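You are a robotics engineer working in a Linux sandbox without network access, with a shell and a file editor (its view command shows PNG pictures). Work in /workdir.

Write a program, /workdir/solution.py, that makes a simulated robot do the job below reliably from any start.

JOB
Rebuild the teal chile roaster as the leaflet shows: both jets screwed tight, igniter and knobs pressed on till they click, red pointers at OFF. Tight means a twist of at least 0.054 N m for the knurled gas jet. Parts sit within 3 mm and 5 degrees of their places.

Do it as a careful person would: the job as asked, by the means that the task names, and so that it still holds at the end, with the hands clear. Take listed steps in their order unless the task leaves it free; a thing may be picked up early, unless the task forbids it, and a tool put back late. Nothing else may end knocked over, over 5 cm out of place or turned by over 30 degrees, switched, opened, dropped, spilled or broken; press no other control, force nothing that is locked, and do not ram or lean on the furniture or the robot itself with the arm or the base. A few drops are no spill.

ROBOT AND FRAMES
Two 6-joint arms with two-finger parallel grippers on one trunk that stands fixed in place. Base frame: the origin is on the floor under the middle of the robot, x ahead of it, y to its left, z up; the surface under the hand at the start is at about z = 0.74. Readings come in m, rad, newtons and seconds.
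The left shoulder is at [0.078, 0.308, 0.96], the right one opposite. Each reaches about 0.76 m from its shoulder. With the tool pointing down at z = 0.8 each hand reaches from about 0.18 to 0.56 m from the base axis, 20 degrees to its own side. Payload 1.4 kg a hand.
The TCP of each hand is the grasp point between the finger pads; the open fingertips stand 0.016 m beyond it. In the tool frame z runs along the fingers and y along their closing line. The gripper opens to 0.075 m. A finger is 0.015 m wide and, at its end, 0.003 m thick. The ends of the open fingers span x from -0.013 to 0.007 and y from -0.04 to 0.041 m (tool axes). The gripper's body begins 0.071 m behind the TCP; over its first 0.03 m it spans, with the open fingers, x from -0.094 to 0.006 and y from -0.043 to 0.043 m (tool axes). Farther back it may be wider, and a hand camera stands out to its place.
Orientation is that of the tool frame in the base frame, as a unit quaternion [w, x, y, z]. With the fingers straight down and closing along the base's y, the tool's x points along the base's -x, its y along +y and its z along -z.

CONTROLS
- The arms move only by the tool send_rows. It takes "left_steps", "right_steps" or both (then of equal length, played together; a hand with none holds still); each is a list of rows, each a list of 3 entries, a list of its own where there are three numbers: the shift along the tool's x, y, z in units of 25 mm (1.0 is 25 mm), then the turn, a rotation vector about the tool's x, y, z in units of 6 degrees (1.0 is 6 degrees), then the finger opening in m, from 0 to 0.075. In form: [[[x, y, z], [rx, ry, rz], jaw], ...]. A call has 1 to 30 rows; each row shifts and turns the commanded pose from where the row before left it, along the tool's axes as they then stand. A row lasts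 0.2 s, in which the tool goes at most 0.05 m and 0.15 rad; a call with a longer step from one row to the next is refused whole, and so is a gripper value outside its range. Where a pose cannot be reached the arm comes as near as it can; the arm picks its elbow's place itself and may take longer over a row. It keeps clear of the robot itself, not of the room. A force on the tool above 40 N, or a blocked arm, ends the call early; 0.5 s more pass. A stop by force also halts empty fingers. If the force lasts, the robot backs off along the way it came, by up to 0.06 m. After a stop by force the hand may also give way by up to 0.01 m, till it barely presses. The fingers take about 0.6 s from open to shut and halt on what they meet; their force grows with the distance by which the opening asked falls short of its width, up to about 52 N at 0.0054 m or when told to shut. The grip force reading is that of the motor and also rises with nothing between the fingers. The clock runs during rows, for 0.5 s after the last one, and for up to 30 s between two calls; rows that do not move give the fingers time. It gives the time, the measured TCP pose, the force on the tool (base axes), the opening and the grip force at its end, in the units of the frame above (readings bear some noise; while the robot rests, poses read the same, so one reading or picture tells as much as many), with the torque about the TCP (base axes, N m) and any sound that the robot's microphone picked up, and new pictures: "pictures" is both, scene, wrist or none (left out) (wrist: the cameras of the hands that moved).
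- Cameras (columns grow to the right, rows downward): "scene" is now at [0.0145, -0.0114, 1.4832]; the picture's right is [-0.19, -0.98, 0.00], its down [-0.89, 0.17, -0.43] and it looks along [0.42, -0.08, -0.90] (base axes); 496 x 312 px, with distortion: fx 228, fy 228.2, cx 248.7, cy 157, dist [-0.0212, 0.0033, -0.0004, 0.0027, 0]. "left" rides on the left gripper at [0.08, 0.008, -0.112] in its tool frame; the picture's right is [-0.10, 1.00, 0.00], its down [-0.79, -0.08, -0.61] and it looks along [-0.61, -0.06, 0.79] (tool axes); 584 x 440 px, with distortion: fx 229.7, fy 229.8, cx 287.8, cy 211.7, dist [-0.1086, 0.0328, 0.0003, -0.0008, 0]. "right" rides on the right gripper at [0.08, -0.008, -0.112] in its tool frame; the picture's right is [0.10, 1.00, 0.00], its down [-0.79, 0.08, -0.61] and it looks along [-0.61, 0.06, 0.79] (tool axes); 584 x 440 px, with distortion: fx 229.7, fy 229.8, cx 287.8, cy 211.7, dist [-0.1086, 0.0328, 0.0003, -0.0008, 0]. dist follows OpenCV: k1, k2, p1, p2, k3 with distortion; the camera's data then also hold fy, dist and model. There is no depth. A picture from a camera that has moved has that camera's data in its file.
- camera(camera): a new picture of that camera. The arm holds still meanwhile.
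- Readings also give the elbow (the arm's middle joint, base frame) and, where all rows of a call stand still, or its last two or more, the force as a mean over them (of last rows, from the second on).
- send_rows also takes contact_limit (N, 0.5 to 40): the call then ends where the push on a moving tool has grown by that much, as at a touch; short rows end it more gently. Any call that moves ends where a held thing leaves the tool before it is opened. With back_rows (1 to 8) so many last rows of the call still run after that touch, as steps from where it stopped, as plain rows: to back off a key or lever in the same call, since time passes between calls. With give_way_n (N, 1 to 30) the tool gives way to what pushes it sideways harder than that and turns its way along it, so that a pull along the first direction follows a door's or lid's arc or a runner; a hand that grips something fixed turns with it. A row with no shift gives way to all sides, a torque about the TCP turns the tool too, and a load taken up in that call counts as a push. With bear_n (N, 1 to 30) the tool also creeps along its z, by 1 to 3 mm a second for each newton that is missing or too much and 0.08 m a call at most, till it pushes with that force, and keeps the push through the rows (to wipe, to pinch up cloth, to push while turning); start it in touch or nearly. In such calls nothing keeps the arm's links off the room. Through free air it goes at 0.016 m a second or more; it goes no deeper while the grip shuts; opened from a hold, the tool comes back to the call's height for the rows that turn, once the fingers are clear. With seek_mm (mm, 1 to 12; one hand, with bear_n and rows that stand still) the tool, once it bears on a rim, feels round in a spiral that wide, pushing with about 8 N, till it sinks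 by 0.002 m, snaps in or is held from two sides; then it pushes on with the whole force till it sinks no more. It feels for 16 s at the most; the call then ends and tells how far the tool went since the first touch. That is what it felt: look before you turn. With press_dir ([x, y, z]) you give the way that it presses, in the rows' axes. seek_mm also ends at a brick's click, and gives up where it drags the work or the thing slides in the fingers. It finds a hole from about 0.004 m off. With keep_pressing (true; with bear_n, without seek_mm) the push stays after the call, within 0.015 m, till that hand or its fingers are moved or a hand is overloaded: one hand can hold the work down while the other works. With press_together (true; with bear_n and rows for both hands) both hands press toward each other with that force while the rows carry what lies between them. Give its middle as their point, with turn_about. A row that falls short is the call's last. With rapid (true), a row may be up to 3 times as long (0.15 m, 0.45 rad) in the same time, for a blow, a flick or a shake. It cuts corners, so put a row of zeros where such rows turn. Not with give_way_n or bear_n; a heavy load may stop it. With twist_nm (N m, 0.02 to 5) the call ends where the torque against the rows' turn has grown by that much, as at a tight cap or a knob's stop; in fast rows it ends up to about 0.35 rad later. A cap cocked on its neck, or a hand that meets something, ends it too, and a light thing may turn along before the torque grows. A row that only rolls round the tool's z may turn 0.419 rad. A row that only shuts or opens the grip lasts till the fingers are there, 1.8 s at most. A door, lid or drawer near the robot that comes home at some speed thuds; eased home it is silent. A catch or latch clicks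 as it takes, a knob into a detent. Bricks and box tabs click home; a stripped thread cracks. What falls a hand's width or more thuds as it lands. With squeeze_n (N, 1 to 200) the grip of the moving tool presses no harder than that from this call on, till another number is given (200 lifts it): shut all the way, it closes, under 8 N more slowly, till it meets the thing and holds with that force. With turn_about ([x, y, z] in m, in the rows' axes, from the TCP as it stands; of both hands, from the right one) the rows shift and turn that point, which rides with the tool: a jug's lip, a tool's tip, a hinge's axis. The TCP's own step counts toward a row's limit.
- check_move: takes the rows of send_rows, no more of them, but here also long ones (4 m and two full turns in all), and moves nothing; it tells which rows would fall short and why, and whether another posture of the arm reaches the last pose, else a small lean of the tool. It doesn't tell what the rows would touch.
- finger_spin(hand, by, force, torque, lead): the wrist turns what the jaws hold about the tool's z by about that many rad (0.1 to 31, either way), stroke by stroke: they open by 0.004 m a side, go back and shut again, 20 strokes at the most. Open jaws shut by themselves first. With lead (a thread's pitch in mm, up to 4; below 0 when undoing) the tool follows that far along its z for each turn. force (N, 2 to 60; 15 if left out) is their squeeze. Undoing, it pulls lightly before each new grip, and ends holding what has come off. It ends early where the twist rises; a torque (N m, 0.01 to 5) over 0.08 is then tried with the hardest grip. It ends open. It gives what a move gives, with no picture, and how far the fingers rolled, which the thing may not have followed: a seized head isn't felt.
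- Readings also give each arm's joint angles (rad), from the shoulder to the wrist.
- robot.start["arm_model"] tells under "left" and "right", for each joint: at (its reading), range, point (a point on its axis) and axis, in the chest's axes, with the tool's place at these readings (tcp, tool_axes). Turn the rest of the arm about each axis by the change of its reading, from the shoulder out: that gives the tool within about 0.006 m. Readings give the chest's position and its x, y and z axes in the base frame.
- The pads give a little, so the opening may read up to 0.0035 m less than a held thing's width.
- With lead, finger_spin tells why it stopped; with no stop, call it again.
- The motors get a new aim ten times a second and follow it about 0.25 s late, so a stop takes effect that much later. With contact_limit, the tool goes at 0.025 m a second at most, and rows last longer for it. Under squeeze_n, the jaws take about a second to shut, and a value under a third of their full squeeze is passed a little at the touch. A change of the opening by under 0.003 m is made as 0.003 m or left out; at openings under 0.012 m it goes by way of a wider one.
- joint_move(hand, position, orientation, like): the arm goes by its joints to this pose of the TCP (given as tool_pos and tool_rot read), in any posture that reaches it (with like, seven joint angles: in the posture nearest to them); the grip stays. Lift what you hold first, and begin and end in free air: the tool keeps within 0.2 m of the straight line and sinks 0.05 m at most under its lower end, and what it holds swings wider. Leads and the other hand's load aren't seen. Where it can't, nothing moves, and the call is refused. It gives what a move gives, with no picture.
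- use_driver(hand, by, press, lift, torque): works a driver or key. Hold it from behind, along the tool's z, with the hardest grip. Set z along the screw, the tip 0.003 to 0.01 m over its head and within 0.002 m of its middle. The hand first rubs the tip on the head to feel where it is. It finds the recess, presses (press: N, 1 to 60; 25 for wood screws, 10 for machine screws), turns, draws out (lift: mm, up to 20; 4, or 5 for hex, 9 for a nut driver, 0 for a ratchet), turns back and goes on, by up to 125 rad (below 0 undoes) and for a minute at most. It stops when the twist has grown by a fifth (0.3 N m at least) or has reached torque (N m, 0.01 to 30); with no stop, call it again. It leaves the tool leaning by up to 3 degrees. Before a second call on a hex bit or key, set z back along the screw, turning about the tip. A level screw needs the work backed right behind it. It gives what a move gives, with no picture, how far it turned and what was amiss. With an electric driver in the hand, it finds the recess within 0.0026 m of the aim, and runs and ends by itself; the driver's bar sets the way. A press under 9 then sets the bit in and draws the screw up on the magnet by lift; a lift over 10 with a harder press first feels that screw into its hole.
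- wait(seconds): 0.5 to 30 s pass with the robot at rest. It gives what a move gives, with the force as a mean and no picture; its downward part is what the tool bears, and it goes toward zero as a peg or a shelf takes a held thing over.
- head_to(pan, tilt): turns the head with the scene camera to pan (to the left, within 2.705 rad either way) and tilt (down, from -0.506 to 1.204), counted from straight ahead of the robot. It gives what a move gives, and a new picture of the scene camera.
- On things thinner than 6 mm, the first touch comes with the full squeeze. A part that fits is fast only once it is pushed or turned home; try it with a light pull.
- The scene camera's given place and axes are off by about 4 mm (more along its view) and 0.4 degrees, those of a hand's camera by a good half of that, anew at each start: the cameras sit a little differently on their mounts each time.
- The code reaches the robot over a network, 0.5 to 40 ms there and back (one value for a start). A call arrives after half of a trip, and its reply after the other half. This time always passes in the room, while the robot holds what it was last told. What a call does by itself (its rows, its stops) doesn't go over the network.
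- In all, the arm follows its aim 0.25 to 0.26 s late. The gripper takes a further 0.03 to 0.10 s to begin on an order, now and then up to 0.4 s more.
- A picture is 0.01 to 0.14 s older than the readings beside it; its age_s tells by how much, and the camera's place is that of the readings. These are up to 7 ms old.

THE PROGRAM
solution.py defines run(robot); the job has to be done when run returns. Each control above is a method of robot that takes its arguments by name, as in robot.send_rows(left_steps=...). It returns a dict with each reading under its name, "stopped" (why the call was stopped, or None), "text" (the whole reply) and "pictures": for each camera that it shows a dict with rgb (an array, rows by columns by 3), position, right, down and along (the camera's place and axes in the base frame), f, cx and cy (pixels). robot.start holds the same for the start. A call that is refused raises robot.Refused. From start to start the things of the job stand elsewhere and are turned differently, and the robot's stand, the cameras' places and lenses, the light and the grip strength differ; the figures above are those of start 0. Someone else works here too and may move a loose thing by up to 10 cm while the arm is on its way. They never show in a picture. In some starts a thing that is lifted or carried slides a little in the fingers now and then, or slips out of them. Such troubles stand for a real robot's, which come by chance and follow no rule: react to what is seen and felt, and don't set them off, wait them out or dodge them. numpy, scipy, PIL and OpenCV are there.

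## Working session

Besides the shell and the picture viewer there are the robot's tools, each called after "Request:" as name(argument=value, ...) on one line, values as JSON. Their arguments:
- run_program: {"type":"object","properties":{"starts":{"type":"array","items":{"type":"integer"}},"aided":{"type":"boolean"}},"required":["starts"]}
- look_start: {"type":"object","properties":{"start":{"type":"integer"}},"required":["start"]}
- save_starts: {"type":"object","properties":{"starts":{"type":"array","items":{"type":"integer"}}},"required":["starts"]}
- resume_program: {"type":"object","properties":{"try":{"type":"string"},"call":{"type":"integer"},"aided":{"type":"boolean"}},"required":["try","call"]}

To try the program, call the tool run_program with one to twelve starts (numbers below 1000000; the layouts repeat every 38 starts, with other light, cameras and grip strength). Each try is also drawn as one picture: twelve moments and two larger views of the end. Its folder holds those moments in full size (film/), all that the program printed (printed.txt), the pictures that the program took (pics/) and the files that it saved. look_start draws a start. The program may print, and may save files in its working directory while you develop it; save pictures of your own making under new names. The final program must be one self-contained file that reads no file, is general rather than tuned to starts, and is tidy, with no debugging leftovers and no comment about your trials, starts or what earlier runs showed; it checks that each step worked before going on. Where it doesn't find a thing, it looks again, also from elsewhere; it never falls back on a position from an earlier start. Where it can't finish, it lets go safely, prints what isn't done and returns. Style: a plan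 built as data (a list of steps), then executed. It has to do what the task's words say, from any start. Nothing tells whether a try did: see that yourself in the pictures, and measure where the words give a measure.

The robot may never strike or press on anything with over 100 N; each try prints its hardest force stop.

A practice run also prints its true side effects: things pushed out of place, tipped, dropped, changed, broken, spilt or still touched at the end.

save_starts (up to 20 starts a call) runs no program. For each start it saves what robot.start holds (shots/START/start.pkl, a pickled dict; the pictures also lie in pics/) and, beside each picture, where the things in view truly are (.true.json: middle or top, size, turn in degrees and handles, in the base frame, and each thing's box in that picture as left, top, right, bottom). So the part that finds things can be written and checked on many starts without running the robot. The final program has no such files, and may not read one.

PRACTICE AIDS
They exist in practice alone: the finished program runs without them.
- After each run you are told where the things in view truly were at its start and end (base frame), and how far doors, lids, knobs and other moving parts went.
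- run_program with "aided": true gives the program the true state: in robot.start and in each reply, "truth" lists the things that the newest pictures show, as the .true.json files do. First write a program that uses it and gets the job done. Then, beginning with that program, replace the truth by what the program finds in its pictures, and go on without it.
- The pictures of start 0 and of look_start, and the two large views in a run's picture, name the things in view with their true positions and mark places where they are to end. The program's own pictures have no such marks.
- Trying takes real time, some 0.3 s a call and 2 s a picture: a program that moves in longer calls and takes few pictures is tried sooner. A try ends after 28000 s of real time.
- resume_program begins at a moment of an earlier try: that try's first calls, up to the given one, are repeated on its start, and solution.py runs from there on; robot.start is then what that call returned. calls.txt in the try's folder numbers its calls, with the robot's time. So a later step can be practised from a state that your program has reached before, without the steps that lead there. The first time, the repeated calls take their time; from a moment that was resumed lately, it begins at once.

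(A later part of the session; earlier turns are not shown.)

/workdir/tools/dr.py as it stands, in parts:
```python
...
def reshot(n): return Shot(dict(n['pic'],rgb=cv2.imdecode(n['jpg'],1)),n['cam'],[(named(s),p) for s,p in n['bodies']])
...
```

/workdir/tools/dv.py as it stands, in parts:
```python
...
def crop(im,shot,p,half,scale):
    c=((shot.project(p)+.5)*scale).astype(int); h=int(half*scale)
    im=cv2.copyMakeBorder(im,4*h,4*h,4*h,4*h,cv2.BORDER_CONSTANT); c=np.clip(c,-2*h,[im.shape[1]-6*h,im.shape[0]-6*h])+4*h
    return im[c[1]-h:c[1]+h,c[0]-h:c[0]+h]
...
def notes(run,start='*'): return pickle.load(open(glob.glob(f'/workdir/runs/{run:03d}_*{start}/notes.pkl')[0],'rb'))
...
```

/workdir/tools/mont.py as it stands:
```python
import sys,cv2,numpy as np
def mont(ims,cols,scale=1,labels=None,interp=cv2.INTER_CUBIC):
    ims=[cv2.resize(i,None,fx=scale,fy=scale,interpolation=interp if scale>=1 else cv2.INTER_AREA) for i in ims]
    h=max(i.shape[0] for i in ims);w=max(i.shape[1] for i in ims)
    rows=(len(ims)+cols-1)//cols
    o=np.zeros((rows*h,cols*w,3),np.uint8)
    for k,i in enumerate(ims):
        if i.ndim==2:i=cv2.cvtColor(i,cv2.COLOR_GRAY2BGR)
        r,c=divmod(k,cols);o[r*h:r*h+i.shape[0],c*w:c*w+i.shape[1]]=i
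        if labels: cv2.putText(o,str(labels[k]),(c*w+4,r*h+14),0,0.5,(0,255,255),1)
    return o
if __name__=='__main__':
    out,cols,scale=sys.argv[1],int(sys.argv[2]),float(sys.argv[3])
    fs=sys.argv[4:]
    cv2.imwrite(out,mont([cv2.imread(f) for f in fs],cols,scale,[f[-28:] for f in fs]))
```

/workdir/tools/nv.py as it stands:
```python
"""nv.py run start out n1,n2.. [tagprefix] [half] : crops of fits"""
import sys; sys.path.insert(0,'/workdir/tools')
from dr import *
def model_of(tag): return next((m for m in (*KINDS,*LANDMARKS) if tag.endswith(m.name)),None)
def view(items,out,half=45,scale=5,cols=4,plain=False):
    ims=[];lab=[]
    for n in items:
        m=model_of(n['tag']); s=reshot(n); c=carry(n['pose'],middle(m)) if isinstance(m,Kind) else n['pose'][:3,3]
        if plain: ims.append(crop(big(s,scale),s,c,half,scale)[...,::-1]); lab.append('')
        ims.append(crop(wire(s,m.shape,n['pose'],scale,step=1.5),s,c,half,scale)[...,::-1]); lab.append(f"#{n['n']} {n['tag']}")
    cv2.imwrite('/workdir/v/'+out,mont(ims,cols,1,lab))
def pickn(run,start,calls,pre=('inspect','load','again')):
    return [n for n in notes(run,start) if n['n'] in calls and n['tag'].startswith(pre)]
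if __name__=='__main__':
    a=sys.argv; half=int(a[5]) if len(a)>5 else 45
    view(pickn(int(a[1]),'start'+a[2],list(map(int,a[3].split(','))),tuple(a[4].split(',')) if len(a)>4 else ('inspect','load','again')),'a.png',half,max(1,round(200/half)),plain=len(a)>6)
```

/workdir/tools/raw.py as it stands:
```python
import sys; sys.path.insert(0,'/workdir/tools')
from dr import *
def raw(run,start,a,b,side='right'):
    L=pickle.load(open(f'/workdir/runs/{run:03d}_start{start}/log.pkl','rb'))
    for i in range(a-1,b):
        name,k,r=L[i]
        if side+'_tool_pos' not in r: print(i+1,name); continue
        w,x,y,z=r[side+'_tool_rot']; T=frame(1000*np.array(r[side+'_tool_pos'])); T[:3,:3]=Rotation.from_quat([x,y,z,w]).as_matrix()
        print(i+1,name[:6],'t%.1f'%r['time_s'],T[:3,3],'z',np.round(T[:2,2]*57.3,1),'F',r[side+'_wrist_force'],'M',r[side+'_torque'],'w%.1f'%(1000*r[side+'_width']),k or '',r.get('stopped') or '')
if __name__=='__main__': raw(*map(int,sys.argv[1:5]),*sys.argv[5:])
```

View /workdir/v/a.png

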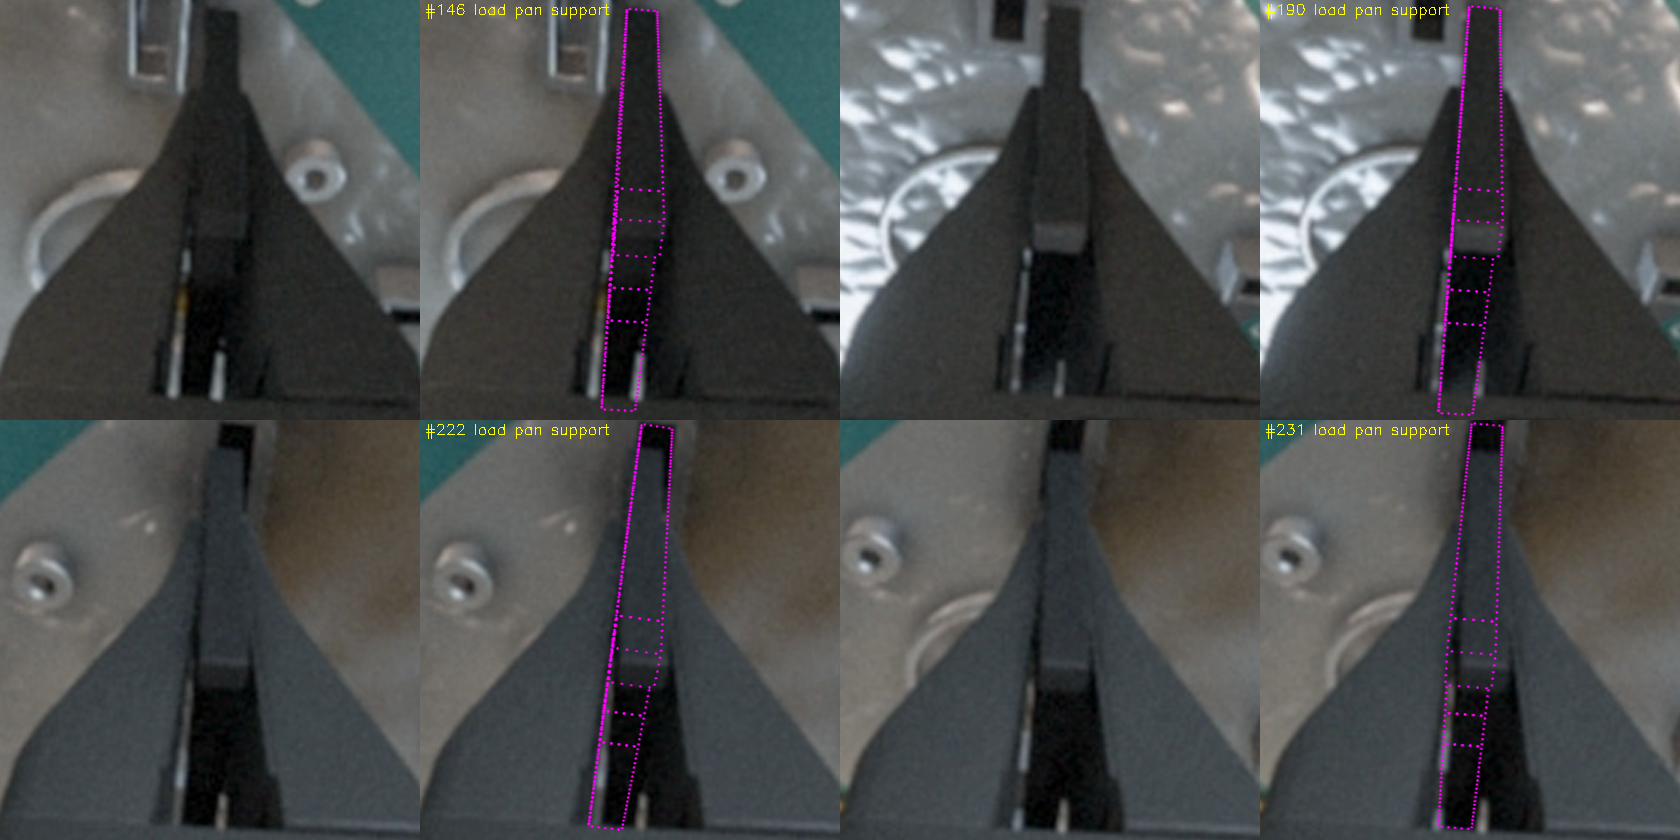

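```bash
cd /workdir; python tools/lg.py 39 13 2 135 200 | grep -v "sight" | cut -c1-230; echo; python tools/lg.py 39 23 2 137 229 | grep -v "sight" | cut -c1-230;  echo; python tools/lg.py 39 9 2 116 170 | grep -v "sight" | cut -c1-230
```

```text
##### 039_start13
#135 again large flame cover (505.3 362.0 747.7 | yaw -0.5 tilt 0.2) s0.67 n228 | err [2.3 1.9 1.7] tilt 0
#135 again large flame ring (655.5 366.8 744.5 | yaw -0.1 tilt 0.6) s0.88 n88 | err [ 4.5 1.8 -1.5] tilt 0
#135 again gas knob (405.4 181.1 742.8 | yaw -83.8 tilt 10.0) s0.76 n65 | err [ 0.1 0.6 -0.4] tilt 11 dyaw -6.8
#135 again gas knob (453.0 254.6 746.0 | yaw -34.6 tilt 0.0) s0.71 n81 | err [0.9 1.7 0. ] tilt 0 dyaw -0.6
#135 again small flame ring (538.4 232.5 745.9 | yaw -0.0 tilt 0.0) s0.79 n51 | err [ 2.4 1.5 -0.1] tilt 0
#135 stock burner body (657.5 219.3 745.6 | yaw 0.3 tilt 0.3) s0.91 n123 1.92 | err [3.5 0.3 0.1] tilt 0 dyaw -0.7
#135 stock burner body (657.5 219.2 745.6 | yaw 0.3 tilt 0.3) s0.91 n123 0.77 | err [3.5 0.2 0.1] tilt 0 dyaw -0.7
#135 ===== seat_part put in the back left pan support real 211 cpu 16
#135 route 29.54 right (447.5 -336.0 746.0 | yaw 0.1 tilt 0.0) (449.0 -336.0 786.0 | yaw 0.0 tilt 0.0)
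#139 again pan support (446.9 -335.7 746.1 | yaw 0.5 tilt 0.1) s0.96 n88 | err [ 0.1 -3.5 0.6] tilt 0 dyaw 0.5
#145 reached (4.8 -0.2 2.6 | -0.1 -0.6 -0.2)
#146 gripped 7.50 7.60 (4.8 -0.3 2.5 | -0.2 -0.6 -0.2)
#147 station 25.14 False (281.6 -76.7 801.0 | yaw 40.7 tilt 0.0)
#150 load pan support (298.0 -81.5 833.1 | yaw 40.9 tilt 3.7) s0.95 n76 (1.2 0.0 0.6 | 0.0 1.0 0.0) | err [-0.9 -2.4 0.3] rel [-0.7 -2.1 0.3] true [-43.6 -59.7 33.5] tilt 5 dyaw -0.1
#154 poised (0.2 -0.4 20.9 | -0.2 -0.0 0.0) [0. 0.] w7.5 bend 1.57
#157 lowered (0.3 0.5 16.0 | -0.1 0.0 -0.2) 16.03 w7.5 bend 1.58
#160 load pan support (271.6 -66.2 829.6 | yaw 41.9 tilt 0.8) s0.83 n60 (1.3 -0.7 -0.1 | 0.4 0.4 -1.0) | err [-2.2 -2.8 1. ] rel [-2. -2.9 1. ] true [-67.7 -45.3 28.5] tilt 1 dyaw 0.9
#164 poised (2.6 1.1 20.4 | 0.1 -0.1 -0.4) [1.1 0.7] w7.5 bend 1.57
#167 lowered (1.3 1.9 15.6 | -0.0 -0.2 0.1) 15.64 w7.5 bend 1.58
#170 load pan support (272.9 -65.5 827.8 | yaw 40.8 tilt 2.6) s0.70 n126 (-0.2 -1.6 -0.0 | 1.8 -1.3 0.2) | err [-2.2 -3.5 0.8] rel [-1.9 -3.7 0.8] true [-67.7 -44.3 27.5] tilt 2 dyaw 0.8
#173 poised (-0.8 -0.5 20.4 | 0.1 0.0 0.3) [-1.1 -0.7] w7.5 bend 1.56
#176 lowered (0.1 -0.0 16.3 | 0.2 -0.2 -0.1) 16.32 w7.5 bend 1.57
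#179 load pan support (272.6 -66.3 830.4 | yaw 40.6 tilt 1.2) s0.73 n105 (0.5 -1.2 -0.2 | 0.9 -0.8 -0.0) | err [-2.6 -4.6 2.1] rel [-2.3 -4.8 2.1] true [-66.7 -44.2 28.5] tilt 2 dyaw 0.6
#183 poised (-0.2 0.9 21.6 | -0.0 -0.0 -0.2) [-0.7 1.1] w7.5 bend 1.53
#186 lowered (-0.2 1.7 16.5 | 0.0 -0.2 0.0) 16.54 w7.5 bend 1.54
#189 load pan support (269.1 -63.6 830.1 | yaw 39.8 tilt 3.1) s0.91 n82 (0.7 3.2 -0.9 | -3.1 1.1 0.9) | err [-3.2 -3.2 2.1] rel [-2.9 -3.5 2.1] true [-66.7 -44.2 27.5] tilt 3 dyaw -0.2
#193 poised (0.0 -1.1 20.6 | -0.2 0.1 0.0) [ 0.7 -1.1] w7.5 bend 1.55
#196 lowered (0.7 0.2 17.0 | 0.4 -0.0 0.0) 17.01 w7.5 bend 1.56
#199 load pan support (272.0 -65.8 827.8 | yaw 41.4 tilt 0.4) s0.86 n64 (0.8 -0.3 -0.3 | -0.2 0.6 -0.6) | err [-3.4 -3.8 2.2] rel [-3. -4.3 2.2] true [-65.7 -44.2 25.5] tilt 1 dyaw 0.4

##### 039_start23
#137 ** send_rows stopped in row 4 (right hand): the held thing left the tool; the commanded pose is now the measured one
#137 TROUBLE the right arm stopped: stopped in row 4 (right hand): the held thing left the tool; the commanded pose is now the measured one
#140 route 3.82 right (499.7 -436.2 746.0 | yaw 1.8 tilt 0.0) (499.0 -436.2 786.9 | yaw 1.8 tilt 10.0)
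#143 again pan support (500.6 -437.4 746.0 | yaw 3.0 tilt 0.2) s0.93 n99 | err [2.8 0.7 0.5] tilt 0 dyaw 0.0
#147 reached (0.6 1.1 1.6 | 0.1 -0.3 -0.0)
#148 gripped 7.60 7.60 (0.5 0.6 1.3 | 0.0 -0.2 -0.0)
#149 station 2.31 True (249.0 -38.1 801.0 | yaw -44.4 tilt 0.0)
#152 load pan support (259.1 -23.3 827.5 | yaw -43.2 tilt 0.6) s0.67 n64 (0.9 -0.3 -0.0 | -0.3 0.4 -0.8) | err [-0.5 5.4 0.8] rel [ 2.6 -2.4 0.8] true [ 44.1 -71.2 26.5] tilt 1 dyaw 1.8
#156 poised (0.7 -0.2 20.8 | -0.0 -0.0 -0.1) [0. 0.] w7.6 bend 1.73
#159 lowered (-0.1 -0.7 16.8 | -0.1 0.1 0.3) 16.80 w7.6 bend 1.74
#162 load pan support (261.4 -25.5 829.1 | yaw -44.6 tilt 0.5) s0.76 n72 (0.3 0.2 -0.2 | -0.5 -0.1 0.6) | err [-1.1 5.8 1.6] rel [ 3. -3. 1.6] true [ 42.1 -68.1 27.5] tilt 1 dyaw 0.4
#164 poised (-0.6 1.0 19.7 | 0.1 0.0 -0.0) [ 0.8 -1. ] w7.6 bend 1.73
#167 lowered (-1.0 -0.2 16.8 | 0.1 0.3 0.4) 16.85 w7.6 bend 1.73
#170 load pan support (259.6 -26.6 828.7 | yaw -44.1 tilt 0.3) s0.70 n74 (0.3 0.0 -0.2 | -0.1 -0.2 0.1) | err [-1.8 6. 2.2] rel [ 3.6 -3.2 2.2] true [ 43.1 -67.1 26.5] tilt 1 dyaw 0.9
#173 poised (1.2 -1.2 20.7 | -0.1 -0.1 0.3) [-0.8 1. ] w7.6 bend 1.72
#176 lowered (0.1 -2.6 17.3 | -0.2 0.1 -0.1) 17.26 w7.6 bend 1.73
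#179 load pan support (260.3 -26.2 828.6 | yaw -44.1 tilt 0.2) s0.69 n75 (0.3 0.0 -0.2 | -0.1 -0.1 -0.0) | err [-2. 6.3 2.1] rel [ 3.8 -3.6 2.1] true [ 42.1 -67.1 26.5] tilt 1 dyaw 0.9
#183 poised (0.5 -0.5 19.1 | -0.1 -0.1 -0.1) [1. 0.8] w7.6 bend 1.73
#185 lowered (-1.2 -1.2 17.3 | 0.1 -0.1 0.2) 17.28 w7.6 bend 1.72
#188 load pan support (260.9 -25.6 828.8 | yaw -44.0 tilt 0.2) s0.75 n76 (0.3 -0.1 -0.2 | 0.1 -0.1 -0.0) | err [-3.3 6.2 2.3] rel [ 4.9 -3.5 2.3] true [ 40.1 -68.1 26.5] tilt 1 dyaw 1.0
#190 poised (0.9 1.2 19.6 | 0.0 -0.1 0.1) [-1. -0.8] w7.6 bend 1.73
#193 lowered (1.0 0.3 17.4 | -0.1 0.3 -0.2) 17.36 w7.6 bend 1.74
#196 load pan support (260.5 -26.6 828.1 | yaw -44.3 tilt 0.2) s0.68 n76 (0.3 0.0 -0.2 | -0.1 -0.1 -0.0) | err [-2.9 7. 1.7] rel [ 4.4 -4.3 1.7] true [ 41.2 -66.1 26.5] tilt 1 dyaw 0.7
#200 poised (-0.6 0.5 19.6 | 0.0 0.2 -0.0) [0. 0.] w7.6 bend 1.73
#202 lowered (0.1 -1.1 17.7 | -0.5 0.1 0.2) 17.69 w7.6 bend 1.74
#205 load pan support (260.1 -26.8 827.8 | yaw -44.1 tilt 0.4) s0.65 n75 (0.1 -0.1 -0.1 | 0.1 -0.5 -0.0) | err [-3.2 7. 2.5] rel [ 4.7 -4.3 2.5] true [ 41.2 -66.1 25.5] tilt 1 dyaw 0.9
#206 poised (-1.3 2.3 19.8 | 0.2 -0.2 0.1) [ 1.6 -2.1] w7.6 bend 1.73
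#208 lowered (-1.6 0.3 17.8 | -0.1 0.1 0.1) 17.79 w7.6 bend 1.74
#211 load pan support (260.1 -25.5 829.3 | yaw -44.3 tilt 0.3) s0.67 n76 (0.2 0.1 -0.2 | -0.1 -0.3 0.1) | err [-3.4 7. 2.8] rel [ 5. -4.5 2.8] true [ 41.1 -67.1 26.5] tilt 1 dyaw 0.7
#215 poised (2.6 -2.4 19.3 | -0.2 -0.1 0.2) [-1.6 2.1] w7.6 bend 1.73
#220 lowered (3.6 -3.1 2.0 | -0.1 -0.6 0.1) 1.98 w7.6 bend 1.76
#226 inspect pan support (244.3 -37.6 804.2 | yaw -43.2 tilt 1.6) s0.83 n162 | err [-2. 4.5 3.2] rel [ 3.5 -1.9 3.2] true [ 57.3 -57.4 0.5] tilt 0 dyaw 1.8
#229 inspect pan support (246.9 -39.8 801.7 | yaw -43.4 tilt 1.1) s0.94 n84 | err [0.3 2.4 0.8] rel [1.2 0.1 0.8] true [ 57.3 -57.4 0.5] tilt 0 dyaw 1.6
#229 confirm [0.8 0.5 0.7] 1.11 0.75
#229 verdict True True [-1. 0.9 -0.5] 0
#229 ===== seat_part put in the front left pan support real 452 cpu 24
#229 route 1506.06 right (297.8 -156.7 801.7 | yaw 135.1 tilt 89.1) (270.0 -180.7 815.1 | yaw -104.2 tilt 3.3)
#229 rake inf None None
#229 TROUBLE no finger gets behind the pan support

##### 039_start9
#116 inspect pan support (251.9 -81.9 800.3 | yaw 49.1 tilt 0.6) s0.94 n85 | err [-1.1 -2.3 -0.3] rel [-0.1 0.4 -0.3] true [57.7 58.3 0.5] tilt 0 dyaw 0.1
#116 confirm [ 0. 0.3 -0.7] 0.57 -1.12
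#116 verdict True True [-0.6 0. -0.5] 0
#116 ===== seat_part put in the back right pan support real 210 cpu 17
#116 route 4.54 right (446.1 -368.2 746.0 | yaw 0.1 tilt 0.0) (447.6 -368.2 786.0 | yaw 0.0 tilt 0.0)
#119 again pan support (443.2 -368.5 746.0 | yaw 1.1 tilt 0.4) s0.96 n168 | err [-1.6 -3.4 0.5] tilt 0 dyaw 1.1
#124 reached (-0.6 0.5 0.2 | -0.0 0.2 0.0)
#125 gripped 7.60 7.60 (-0.5 0.0 0.6 | -0.0 0.2 0.0)
#126 station 0.04 True (238.8 61.6 801.0 | yaw -39.8 tilt 0.0)
#129 load pan support (249.1 71.3 828.7 | yaw -38.0 tilt 4.4) s0.36 n49 (-2.2 -3.7 -0.2 | 3.8 -1.3 -1.5) | err [-3.8 -0.7 4.6] rel [ 1.8 -1.2 4.6] true [ 43.5 -68.9 24.5] tilt 1 dyaw 2.0
#133 poised (0.1 -1.3 21.8 | -0.2 0.1 -0.2) [0. 0.] w7.6 bend 1.36
#135 lowered (-0.7 -0.5 21.1 | -0.2 0.1 -0.0) 21.07 w7.6 bend 1.36
#138 load pan support (247.6 71.2 824.9 | yaw -39.8 tilt 1.8) s0.52 n42 (0.9 -1.1 0.1 | 1.0 0.7 -0.1) | err [-7.7 2.7 5.3] rel [ 5.3 -4.8 5.3] true [ 42.1 -62.8 19.5] tilt 1 dyaw 0.2
#142 poised (-1.5 0.4 21.3 | -0.3 0.0 -0.2) [ 0.9 -0.9] w7.6 bend 1.38
#144 lowered (-0.8 0.5 20.8 | -0.4 0.1 -0.1) 20.82 w7.6 bend 1.39
#147 load pan support (247.9 70.7 822.4 | yaw -39.7 tilt 1.7) s0.54 n40 (0.0 -1.2 0.0 | 0.9 0.3 -0.2) | err [-6.7 1.4 5. ] rel [ 4.4 -3.5 5. ] true [ 43. -63.9 17.5] tilt 1 dyaw 0.3
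#151 poised (1.6 -1.3 21.2 | 0.0 -0.0 -0.1) [-0.9 0.9] w7.6 bend 1.39
#153 lowered (0.7 -0.1 20.6 | 0.0 0.2 -0.0) 20.61 w7.6 bend 1.40
#156 load pan support (248.3 70.6 825.4 | yaw -39.5 tilt 2.0) s0.50 n39 (-0.6 -1.2 -0.1 | 1.3 -0.4 -0.4) | err [-7.5 1.7 5.1] rel [ 5.1 -3.8 5.1] true [ 42. -63.8 20.5] tilt 2 dyaw 1.5
#160 poised (-1.0 -1.8 21.5 | -0.2 -0.1 0.2) [0.9 1. ] w7.6 bend 1.42
#162 lowered (-0.4 -1.8 20.6 | -0.2 -0.1 0.0) 20.55 w7.6 bend 1.42
#165 load pan support (248.5 69.9 825.2 | yaw -40.2 tilt 1.7) s0.52 n41 (-0.2 -0.8 -0.1 | 0.8 -0.1 0.1) | err [-7.6 1.7 4.9] rel [ 5.1 -3.7 4.9] true [ 42.1 -62.8 20.5] tilt 3 dyaw 0.8
#169 poised (1.9 1.0 21.3 | -0.1 -0.0 0.2) [-0.9 -1. ] w7.6 bend 1.45
```

```bash
cd /workdir; grep -l "seek" runs/*/calls.txt 2>/dev/null | head; grep -rh "seek\|felt" runs/*/printed.txt 2>/dev/null | cut -c1-300 | head -20; grep -l seek src_old/* tools/*.py; head -5 runs/039_start3/calls.txt
```

```text
#616 t1026 seek [ 2.2  5.6 20.3]
#631 t1063 seek [ 3.9  1.2 20.3]
1 2.4 s send_rows
2 4.6 s send_rows
3 5.7 s head_to
4 12.5 s send_rows
5 12.5 s camera
```

```bash
cd /workdir; python tools/raw.py 39 9 19 34 left | cut -c1-200;  python tools/raw.py 39 23 50 60 right | cut -c1-200; python tools/lg.py 39 9 2 13 75 | grep -v "sight [sb]" | cut -c1-200
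```

```text
19 send_r t45.4 [446.  -5. 823.] z [  0.3 -23.8] F [-1.4, 0.1, -0.6] M [-0.04, -0.01, -0.02] w19.1  
20 send_r t46.3 [446.6  -5.2 823.2] z [  0.7 -24. ] F [-1.2, -0.3, 0.3] M [-0.07, 0.14, 0.45] w4.7 {'squeeze_n': 200} 
21 send_r t48.3 [439.7  -8.1 824.2] z [  2.7 -25.5] F [7.2, 3.0, -7.1] M [-0.11, 0.2, 0.13] w4.3  
22 send_r t49.6 [438.2  -9.3 824.4] z [  3.8 -25.3] F [15.1, 1.3, -6.8] M [-0.12, 0.19, 0.09] w4.7  
23 send_r t51.4 [438.5  -7.1 823.8] z [  4.4 -24.9] F [0.3, 0.8, 0.5] M [0.18, 0.11, 0.01] w4.3  stopped in row 4 (left hand): the arm was blocked; the commanded pose is now the measured one
24 send_r t52.5 [438.4  -7.  824. ] z [  4.4 -24.9] F [0.5, 1.1, 0.1] M [-0.04, 0.12, -0.03] w4.3  
25 send_r t53.4 [439.2  -8.1 823.8] z [  4.6 -24.8] F [0.1, 0.1, 0.2] M [-0.01, -0.08, -0.01] w16.6  
26 send_r t54.8 [435.3  -6.2 848.4] z [  3.3 -24.2] F [-3.0, 1.4, -2.7] M [-0.01, -0.12, 0.05] w16.6  
27 send_r t59.5 [257.8 455.9 965.4] z [10.   5.8] F [2.6, 0.0, 2.4] M [-0.03, 0.03, 0.01] w16.6  
28 send_r t64.3 [257.8 455.7 965.4] z [10.   5.8] F [1.8, 0.3, 0.4] M [-0.03, -0.04, -0.03] w16.6  
29 send_r t66.8 [257.7 455.7 965.3] z [10.   5.8] F [1.8, 0.4, 0.3] M [-0.02, -0.01, -0.01] w16.6  
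30 camera
31 send_r t69.5 [257.6 455.7 965.3] z [9.9 5.8] F [1.0, 0.2, -0.6] M [-0.01, -0.01, 0.0] w16.6  
32 send_r t70.6 [257.6 455.7 965.3] z [9.9 5.8] F [0.2, 0.8, -0.4] M [0.01, -0.03, -0.02] w16.6  
33 send_r t73.1 [257.5 455.7 965.2] z [9.9 5.8] F [0.0, 0.7, 0.4] M [0.03, 0.01, -0.03] w16.6  
34 send_r t74.0 [257.5 455.7 965.2] z [9.9 5.8] F [0.9, 1.2, 0.6] M [-0.02, -0.03, -0.01] w16.6 {'squeeze_n': 200} 
50 send_r t85.4 [426.8 -97.3 818.1] z [4.  1.9] F [17.5, 1.8, 3.1] M [0.2, -0.23, -0.09] w4.8  
51 send_r t86.5 [418.  -97.4 818.1] z [3.9 2.1] F [19.5, 1.2, -3.2] M [0.26, 0.07, -0.09] w4.4  
52 send_r t87.6 [405.1 -98.3 818.3] z [3.2 1.9] F [19.3, 0.5, -3.7] M [0.16, 0.03, -0.08] w4.4  
53 send_r t88.9 [392.1 -98.6 818.9] z [3.8 1.9] F [19.0, 2.3, -2.7] M [0.27, -0.02, -0.07] w4.4  
54 send_r t90.2 [381.6 -99.1 819. ] z [3.8 2.1] F [19.4, 2.2, -2.9] M [0.26, -0.05, -0.02] w4.4  
55 send_r t91.3 [371.1 -99.8 819.2] z [3.9 1.8] F [19.5, 2.7, -4.2] M [0.2, -0.05, -0.08] w4.4  
56 send_r t92.5 [ 361.1 -100.8  818.8] z [3.9 1.7] F [19.1, 2.7, -3.5] M [0.22, -0.14, -0.06] w4.4  
57 send_r t93.6 [ 351.1 -102.2  818.2] z [3.7 1.9] F [20.6, 1.5, -2.2] M [0.21, -0.01, 0.01] w4.4  
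58 send_r t94.7 [ 343.6 -102.4  819.4] z [3.8 1.9] F [19.3, 1.8, -3.1] M [0.23, -0.15, -0.03] w4.4  
59 send_r t96.3 [ 346.3 -102.9  820.1] z [5.  1.6] F [0.0, -0.7, 2.7] M [0.15, 0.11, -0.13] w4.4  stopped in row 3 (right hand): the arm was blocked; the commanded pose is now the measured one
60 send_r t97.4 [ 345.1 -103.1  820.1] z [4.8 1.5] F [0.8, -0.4, 0.2] M [0.0, 0.11, -0.09] w4.4  
##### 039_start9
#13 sight roaster s0.72 n407 (-2.0 16.6 4.5 | 1.0 -1.8 0.4) 2.47 | err (2.0 -2.1 0.0 | 0.0 0.0 0.5)
#13 ===== bring_roaster real 23 cpu 4
#17 sight roaster s0.68 n300 (0.7 0.6 1.7 | -0.2 0.5 -0.1) 2.53 | err (0.2 2.0 0.0 | 0.0 0.0 0.7)
#19 reached (-0.6 0.0 -0.2 | -0.2 0.3 0.0)
#20 gripped 4.70 4.80 (-0.1 -0.2 -0.1 | -0.4 0.4 1.6)
#23 ** send_rows stopped in row 4 (left hand): the arm was blocked; the commanded pose is now the measured one
#23 TROUBLE the left arm stopped: stopped in row 4 (left hand): the arm was blocked; the commanded pose is now the measured one
#30 sight roaster s0.54 n307 (3.9 2.8 1.8 | 0.6 0.1 -0.5) 2.44 | err (-2.0 0.1 0.0 | 0.0 0.0 0.7)
#33 reached (0.4 -0.1 0.4 | -0.2 0.0 0.0)
#34 gripped 4.70 4.80 (0.6 -0.0 0.5 | -0.1 0.3 -2.4)
#48 drag (340.8 -1.4 821.0 | yaw 78.8 tilt 18.9) (8.7 0.3 2.8 | 0.9 -1.3 -2.0) 17.00 3.60
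#53 sight roaster s0.60 n356 (1.0 1.8 1.0 | 0.2 0.1 3.9) 2.48 | err (-0.1 0.3 0.0 | 0.0 0.0 -4.0)
#56 sight roaster s0.68 n327 (0.2 -2.2 1.0 | -0.3 -0.0 0.2) 3.01 | err (0.7 0.7 0.0 | 0.0 0.0 -0.4)
#60 reached (0.1 0.4 1.2 | -0.0 -0.0 -0.1)
#61 gripped 4.70 4.80 (0.2 0.7 1.3 | 0.2 -0.6 -3.6)
#70 drag (269.4 -1.5 820.1 | yaw -41.8 tilt 1.6) (3.7 0.2 2.3 | 0.5 -0.8 -1.7) 17.00 4.00
#75 sight roaster s0.68 n356 (0.7 0.8 0.9 | 0.0 0.0 2.5) 1.50 | err (-0.5 -0.3 0.0 | 0.0 0.0 -2.3)
#75 ===== survey_parts real 123 cpu 5
```

```bash
cd /workdir; for f in $(grep -l "left the tool" runs/03*/log.txt); do echo $f; grep -B3 -A4 "\*\*.*left the tool" $f | grep -v "sight\|TROUBLE" | cut -c1-190; done | head -70
```

```text
runs/035_start12/log.txt
#355 t642 screw 1095.00 0.07 0.05 13.90 (-0.6 -1.1 -0.0 | 0.2 0.2 0.8)
#358 t646 screw 1119.00 0.18 0.05 13.20 (-0.9 1.1 1.3 | -0.0 0.0 1.7)
#361 t650 screw 1143.00 -0.05 0.05 13.00 (0.3 3.2 1.3 | 0.6 -0.2 0.4)
#363 t653    ** send_rows stopped in row 1 (right hand): the held thing left the tool; the commanded pose is now the measured one
#371 t665 reached (0.0 0.0 0.4 | -0.0 -0.2 -0.1)
#372 t667 gripped 13.90 13.70 (-0.3 0.2 0.4 | 0.1 -0.0 -0.0)
#381 t684 screw 31.00 -0.00 0.05 13.40 (-2.0 1.1 -0.3 | 0.1 0.2 0.5)
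#382 t686    ** send_rows stopped in row 4 (right hand): the held thing left the tool; the commanded pose is now the measured one
#393 t706 reached (-0.5 -0.2 -0.4 | -0.1 -0.1 -0.2)
#394 t707 gripped 13.90 13.70 (-0.2 1.3 1.0 | 0.2 -0.2 -0.1)
#403 t724 screw 31.00 0.01 0.07 13.40 (-0.9 -0.4 2.1 | -0.2 -0.3 0.4)
#404 t726    ** send_rows stopped in row 4 (right hand): the held thing left the tool; the commanded pose is now the measured one
#414 t743 reached (0.5 -0.3 -0.5 | -0.3 0.2 0.1)
#415 t744 gripped 13.90 13.70 (0.2 0.0 -0.5 | -0.3 0.2 0.1)
#424 t760 screw 31.00 0.01 0.05 13.40 (-1.6 0.8 0.4 | 0.1 -0.0 0.6)
#425 t763    ** send_rows stopped in row 4 (right hand): the held thing left the tool; the commanded pose is now the measured one
#434 t778 reached (0.5 0.5 1.2 | 0.2 -0.3 0.2)
#435 t779 gripped 13.90 13.70 (0.1 0.2 0.7 | 0.1 -0.2 0.2)
#444 t796 screw 31.00 -0.03 0.05 13.40 (-1.2 1.0 -0.1 | 0.1 -0.1 0.4)
#445 t797    ** send_rows stopped in row 4 (right hand): the held thing left the tool; the commanded pose is now the measured one
#445 t797 ===== stand_back real 865 cpu 27
#446 t802 end real 868 cpu 27
runs/038_start23/log.txt
#118 t199 again large flame ring (701.9 263.0 746.9 | yaw 0.2 tilt 0.3) s0.94 n307 | err [2.9 5.  0.9] tilt 0
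#124 t212 reached (-1.9 -1.0 -2.8 | 0.1 0.1 -0.1)
#125 t213 gripped 20.00 19.20 (-1.6 0.8 -2.7 | 0.3 -0.2 -0.2)
#126 t214    ** send_rows stopped in row 5 (left hand): the held thing left the tool; the commanded pose is now the measured one
#132 t222 again large flame cover (550.9 259.9 746.8 | yaw -1.0 tilt 0.4) s0.68 n275 | err [0.9 3.9 0.8] tilt 0
#132 t222 again small flame ring (583.7 79.6 745.5 | yaw -0.0 tilt 0.1) s0.84 n38 | err [ 1.7  5.5 -0.5] tilt 0
runs/038_start31/log.txt
#857 t1849 again roasting screen (623.3 -265.8 739.7 | yaw -90.8 tilt 1.2) s0.62 n207 | err [ 1.  -0.9  0.3] tilt 0 dyaw -0.8
#861 t1860 reached (0.2 -0.1 0.1 | -0.1 -0.2 -0.2)
#862 t1860 gripped 19.20 19.00 (-0.0 -0.5 0.6 | -0.1 0.1 -0.2)
#863 t1862    ** send_rows stopped in row 4 (right hand): the held thing left the tool; the commanded pose is now the measured one
#864 t1863    ** send_rows stopped in row 2 (right hand): the held thing left the tool; the commanded pose is now the measured one
#870 t1868 again igniter (400.9 -236.7 746.0 | yaw -102.0 tilt 90.0) s0.72 n18 | err [-0.4 -0.4 -0. ] tilt 90
runs/038_start7/log.txt
#240 t421 reached (-1.0 -0.6 -0.3 | -0.1 0.3 -0.1)
#241 t422 gripped 30.40 30.20 (0.5 0.9 0.3 | 0.4 -0.1 0.2)
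#242 t424 station 0.02 True (354.6 65.3 832.0 | yaw 7.8 tilt 0.0)
#243 t427    ** send_rows stopped in row 10 (left hand): the held thing left the tool; the commanded pose is now the measured one
#249 t432 again small flame cover (584.7 307.1 746.0 | yaw -0.0 tilt 0.0) s0.89 n45 | err [ 4.5  2.1 -0. ] tilt 0
runs/039_start23/log.txt
#129 t227 again pan support (497.9 -397.7 746.1 | yaw 2.2 tilt 0.1) s1.00 n101 | err [2.2 1.1 0.6] tilt 0 dyaw -0.8
#135 t240 reached (-0.6 0.9 -0.5 | 0.1 0.2 -0.0)
#136 t241 gripped 7.60 7.60 (-0.8 0.9 -0.4 | 0.1 0.2 -0.0)
#137 t243    ** send_rows stopped in row 4 (right hand): the held thing left the tool; the commanded pose is now the measured one
#140 t246 route 3.82 right (499.7 -436.2 746.0 | yaw 1.8 tilt 0.0) (499.0 -436.2 786.9 | yaw 1.8 tilt 10.0)
#143 t250 again pan support (500.6 -437.4 746.0 | yaw 3.0 tilt 0.2) s0.93 n99 | err [2.8 0.7 0.5] tilt 0 dyaw 0.0
--
#444 t815 reached (1.7 -0.5 1.0 | -0.1 -0.3 -0.2)
#445 t816 gripped 19.20 19.00 (2.1 -0.8 1.5 | -0.2 -0.4 -0.1)
#446 t817 station 34.08 False (320.0 -110.7 870.5 | yaw -89.3 tilt 0.0)
#447 t820    ** send_rows stopped in row 8 (right hand): the held thing left the tool; the commanded pose is now the measured one
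#453 t826 again igniter (451.7 -379.3 746.0 | yaw 144.9 tilt 90.0) s0.88 n43 | err [ 3.6  0.9 -0. ] tilt 90
```

```bash
cd /workdir; ls runs/039_start23/ runs/039_start23/film | head -40; ls runs/039_start23/pics | sed -n 10,40p | tr '\n' ' '; cat tools/dv.py | head -60
```

```text
runs/039_start23/:
calls.txt
film
film.png
log.pkl
log.txt
notes.pkl
pics
printed.txt
solution.py

runs/039_start23/film:
00_0s.png
01_45s.png
02_79s.png
03_104s.png
04_147s.png
05_215s.png
06_303s.png
07_418s.png
08_584s.png
09_687s.png
10_807s.png
11_938s.png
006_left.png 009_left.json 009_left.png 013_right.json 013_right.png 017_right.json 017_right.png 021_right.json 021_right.png 048_right.json 048_right.png 052_right.json 052_right.png 080_right.json 080_right.png 102_right.json 102_right.png 105_right.json 105_right.png 109_right.json 109_right.png 114_left.json 114_left.png 118_left.json 118_left.png 123_right.json 123_right.png 134_right.json 134_right.png 150_right.json 150_right.png """dev helpers around core"""
import sys; sys.path.insert(0,'/workdir/tools')
from core import *
import core, pickle, glob, time, os
from mont import mont
np.set_printoptions(precision=1,suppress=True,linewidth=170)
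def save(f,im): cv2.imwrite('/workdir/v/'+f,im[...,::-1])
def load(run,start='*'): return pickle.load(open(glob.glob(f'/workdir/runs/{run:03d}_*{start}/log.pkl')[0],'rb'))
def fmt(T): return '(%.1f %.1f %.1f | yaw %.1f tilt %.1f)'%(*T[:3,3],yaw_of(T),tilt_of(T))
def fmtw(d): return '(%.1f %.1f %.1f | %.1f %.1f %.1f)'%(*d[:3],*np.degrees(d[3:]))
def true_roaster(truth):
    t=[t for t in truth if t['name']=='chile roaster'][0]
    return at(t['centre'][0]*1000,t['centre'][1]*1000,800,t['yaw']+90)@at(21.7,0,0)
def dots(im,px,col,scale,r=6):
    for q in px:
        if np.isfinite(q).all() and abs(q).max()<2000: cv2.circle(im,tuple((((q+.5)*scale-.5)*8).round().astype(int)),r,col,-1,cv2.LINE_AA,3)
def big(shot,scale=2,gamma=0.75): return cv2.resize((255*(shot.rgb/255.)**gamma).astype(np.uint8),None,fx=scale,fy=scale,interpolation=cv2.INTER_CUBIC)
def draw(shot,model,pose,scale=2,im=None):
    im=big(shot,scale) if im is None else im
    P,px,n,off,w=model.measure(shot,pose,2); ok=(w>0.2)&(abs(off)<1)
    dots(im,px[ok],(0,255,0),scale); dots(im,px[~ok],(255,0,0),scale); return im
def wire(shot,shape,pose,scale=2,im=None,col=(255,0,255),step=2,hide=True):
    im=big(shot,scale) if im is None else im
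    P=carry(pose,np.vstack([s.edges(carry(inv(pose),shot.eye),step) for s in shape])[:,:3])
    if hide:
        r=P-shot.eye; P=P[cast([(shape,pose)],shot.eye,r/norm(r)[:,None])[0]>norm(r)-0.5]
    dots(im,shot.project(P),col,scale,5); return im
def crop(im,shot,p,half,scale):
    c=((shot.project(p)+.5)*scale).astype(int); h=int(half*scale)
    im=cv2.copyMakeBorder(im,4*h,4*h,4*h,4*h,cv2.BORDER_CONSTANT); c=np.clip(c,-2*h,[im.shape[1]-6*h,im.shape[0]-6*h])+4*h
    return im[c[1]-h:c[1]+h,c[0]-h:c[0]+h]
class Fake:
    def __init__(s,start): s.start=start

class Rec:
    """records calls, keeps truth, numbers calls"""
    def __init__(s,robot): s._r=robot; s.start=robot.start; s.log=[('start',{},robot.start)]; s.n=0; s.truth=list(robot.start.get('truth') or []); s.t=0; s.notes=[]
    def __getstate__(s): return dict(start=s.start,n=s.n,truth=s.truth,t=s.t)
    def __setstate__(s,d): s.__dict__.update(d); s.log=[]; s.notes=[]
    def __getattr__(s,name):
        if name.startswith('_'): raise AttributeError(name)
        if name=='Refused': return s._r.Refused
        def f(**k):
            r=getattr(s._r,name)(**k); s.n+=1; s.log.append((name,k,r)); s.t=r.get('time_s',s.t)
            if r.get('truth'): s.truth=r['truth']
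            extra=' | '.join(l for l in r['text'].split('\n') if l.strip() and not l.startswith(('left_','right_','chest','time_s','head pan','left joints','right joints')))
            if extra and name not in('camera','head_to') or r.get('stopped'): print(f'   #{s.n} t{s.t:.0f} {name}: {extra[:400]}')
            return r
        return f
REC=[None]
def say(*a): print(f'#{REC[0].n} t{REC[0].t:.0f}',*a,flush=True)
def _note(tag,*a):
    rec=REC[0]
    if len(a)>=3 and isinstance(a[2],Fit):
        shot,model,fit=a[:3]; say(tag,fmt(fit.pose),'score %.2f n %d'%(fit.score,fit.count),*[fmtw(x) if isinstance(x,np.ndarray) and x.shape==(6,) else x for x in a[3:]])
        keep(tag,shot,fit.pose)
    else: say(tag,*[fmt(x) if isinstance(x,np.ndarray) and x.shape==(4,4) else fmtw(x) if isinstance(x,np.ndarray) and x.shape==(6,) else '%.2f'%x if isinstance(x,float) else x for x in a])
def keep(tag,shot,pose=None,**k):
    rec=REC[0]
    rec.notes.append(dict(tag=tag,n=rec.n,pic=dict(rgb=shot.rgb,f=shot.focal[0],fy=shot.focal[1],cx=shot.centre[0],cy=shot.centre[1],dist=shot.dist),cam=shot.pose.copy(),bodies=list(shot.bodies),pose=pose,truth=rec.truth,**k))
```

```bash
cd /workdir; cat > tools/pm.py <<'EOF'
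"""pm.py run start call1,call2 : montage of the pictures nearest at/after these calls"""
import sys,glob,cv2,re,numpy as np; sys.path.insert(0,'/workdir/tools')
from mont import mont
fs=sorted((int(f.split('/')[-1].split('_')[0]),f) for f in glob.glob(f'/workdir/runs/{int(sys.argv[1]):03d}_start{sys.argv[2]}/pics/*.png'))
ims=[];lab=[]
for c in map(int,sys.argv[3].split(',')):
    n,f=next((x for x in fs if x[0]>=c),fs[-1]); im=cv2.imread(f); ims.append(cv2.resize((255*(im/255.)**0.75).astype(np.uint8),(584,440))); lab.append(f.split('/')[-1])
cv2.imwrite('/workdir/v/a.png',mont(ims,min(3,len(ims)),1,lab))
EOF
python tools/pm.py 39 23 130,140,285,290,450,456
```

```text
(no output)
```

View /workdir/v/a.png

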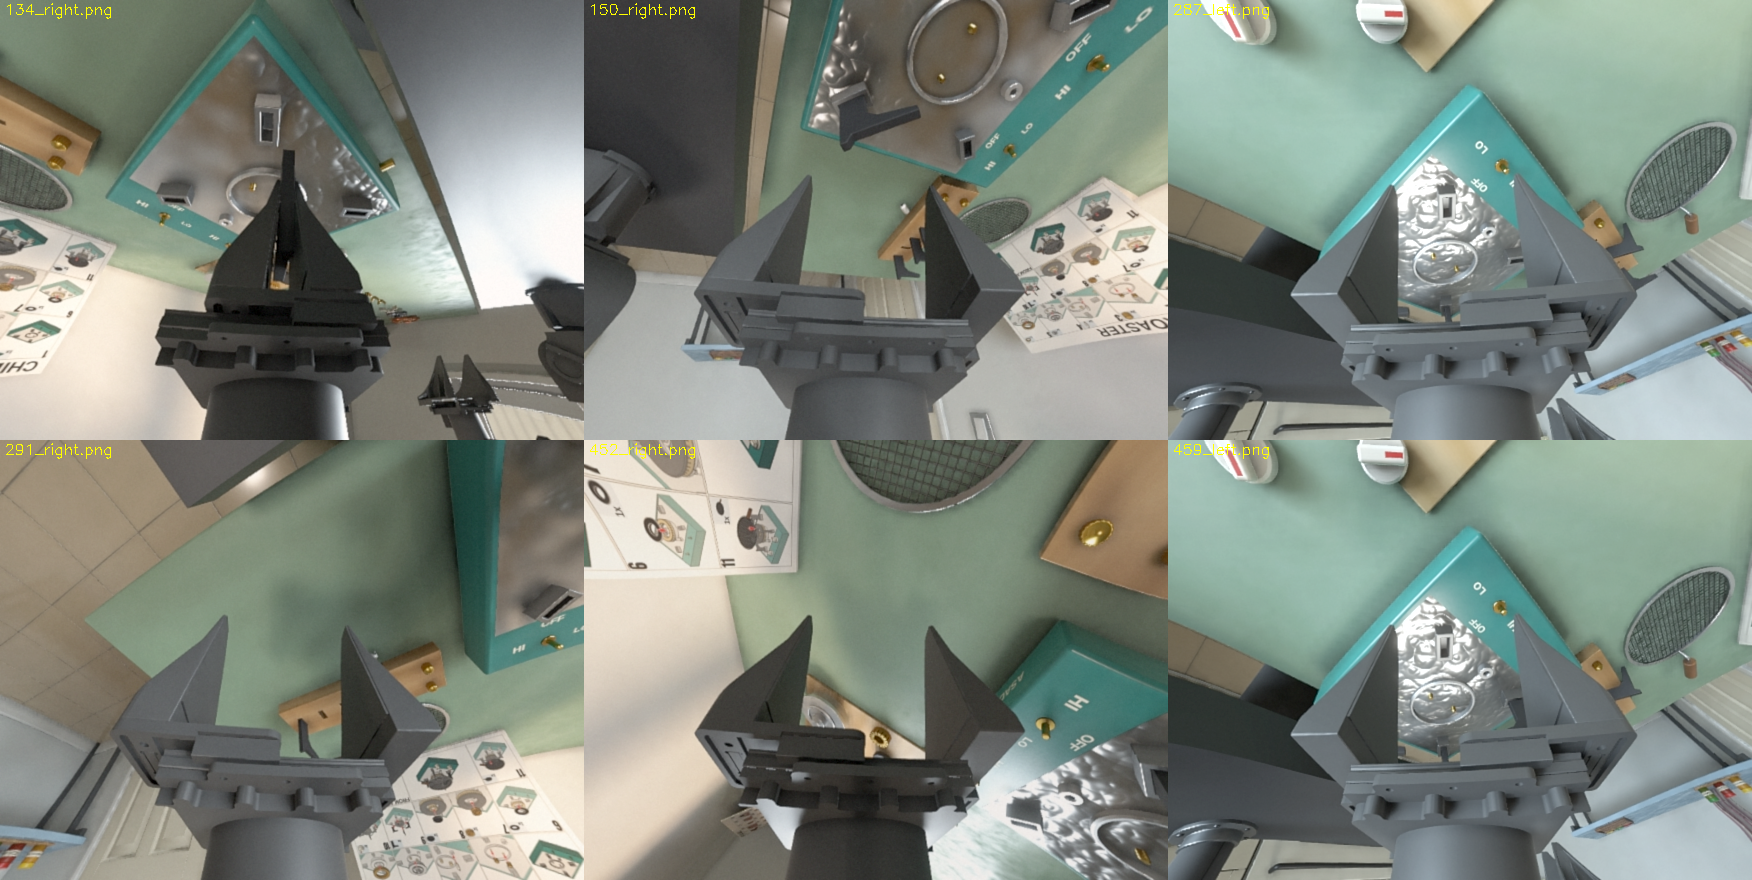

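```bash
cd /workdir; cat > /tmp/a.py <<'EOF'
import sys; sys.path.insert(0,'/workdir/tools')
from nv import *
N=notes(39,'start23'); last=None; out=[]
for n in N:
    ts=[(np.round(1000*np.array(t['centre'])).tolist(),t['tilt'],t['yaw']) for t in n['truth'] if t['name'] in('pan support',) and t['centre'][1]<-0.25]
    if ts!=last: print(n['n'],n['tag'],ts); last=ts
    if 283<=n['n']<=332 and n['tag'].startswith(('stock pan','sight stand')): out.append(n)
print([(n['n'],n['tag']) for n in out])
ims=[]
for n in [x for x in N if x['n'] in (143,)][:1]+out[:5]:
    s=reshot(n); ims.append(crop(big(s,3),s,np.array([498,-400,765.]),70,3)[...,::-1])
cv2.imwrite('/workdir/v/a.png',mont(ims,3,1,['']*len(ims)))
EOF
python /tmp/a.py
```

```text
3 overview roaster [([515.0, -398.0, 784.0], 0, -177.0), ([517.0, -438.0, 784.0], 0, -177.0), ([518.0, -477.0, 784.0], 0, -177.0), ([520.0, -517.0, 784.0], 0, -177.0)]
109 sight roaster [([515.0, -398.0, 784.0], 0, -177.0), ([517.0, -437.0, 784.0], 0, -177.0), ([520.0, -517.0, 784.0], 0, -177.0)]
143 sight stand [([525.0, -397.0, 761.0], 69, -177.0), ([517.0, -437.0, 784.0], 0, -177.0), ([520.0, -517.0, 784.0], 0, -177.0)]
152 sight roaster [([525.0, -397.0, 761.0], 69, -177.0), ([520.0, -517.0, 784.0], 0, -177.0)]
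266 sight roaster [([525.0, -397.0, 761.0], 69, -177.0)]
[(283, 'sight stand'), (286, 'sight stand'), (286, 'stock pan support'), (286, 'stock pan support'), (289, 'sight stand'), (289, 'stock pan support'), (289, 'stock pan support'), (289, 'stock pan support'), (289, 'stock pan support'), (292, 'sight stand'), (292, 'stock pan support'), (295, 'sight stand'), (298, 'sight stand'), (304, 'sight stand'), (308, 'sight stand'), (317, 'stock pan support'), (320, 'stock pan support')]
```

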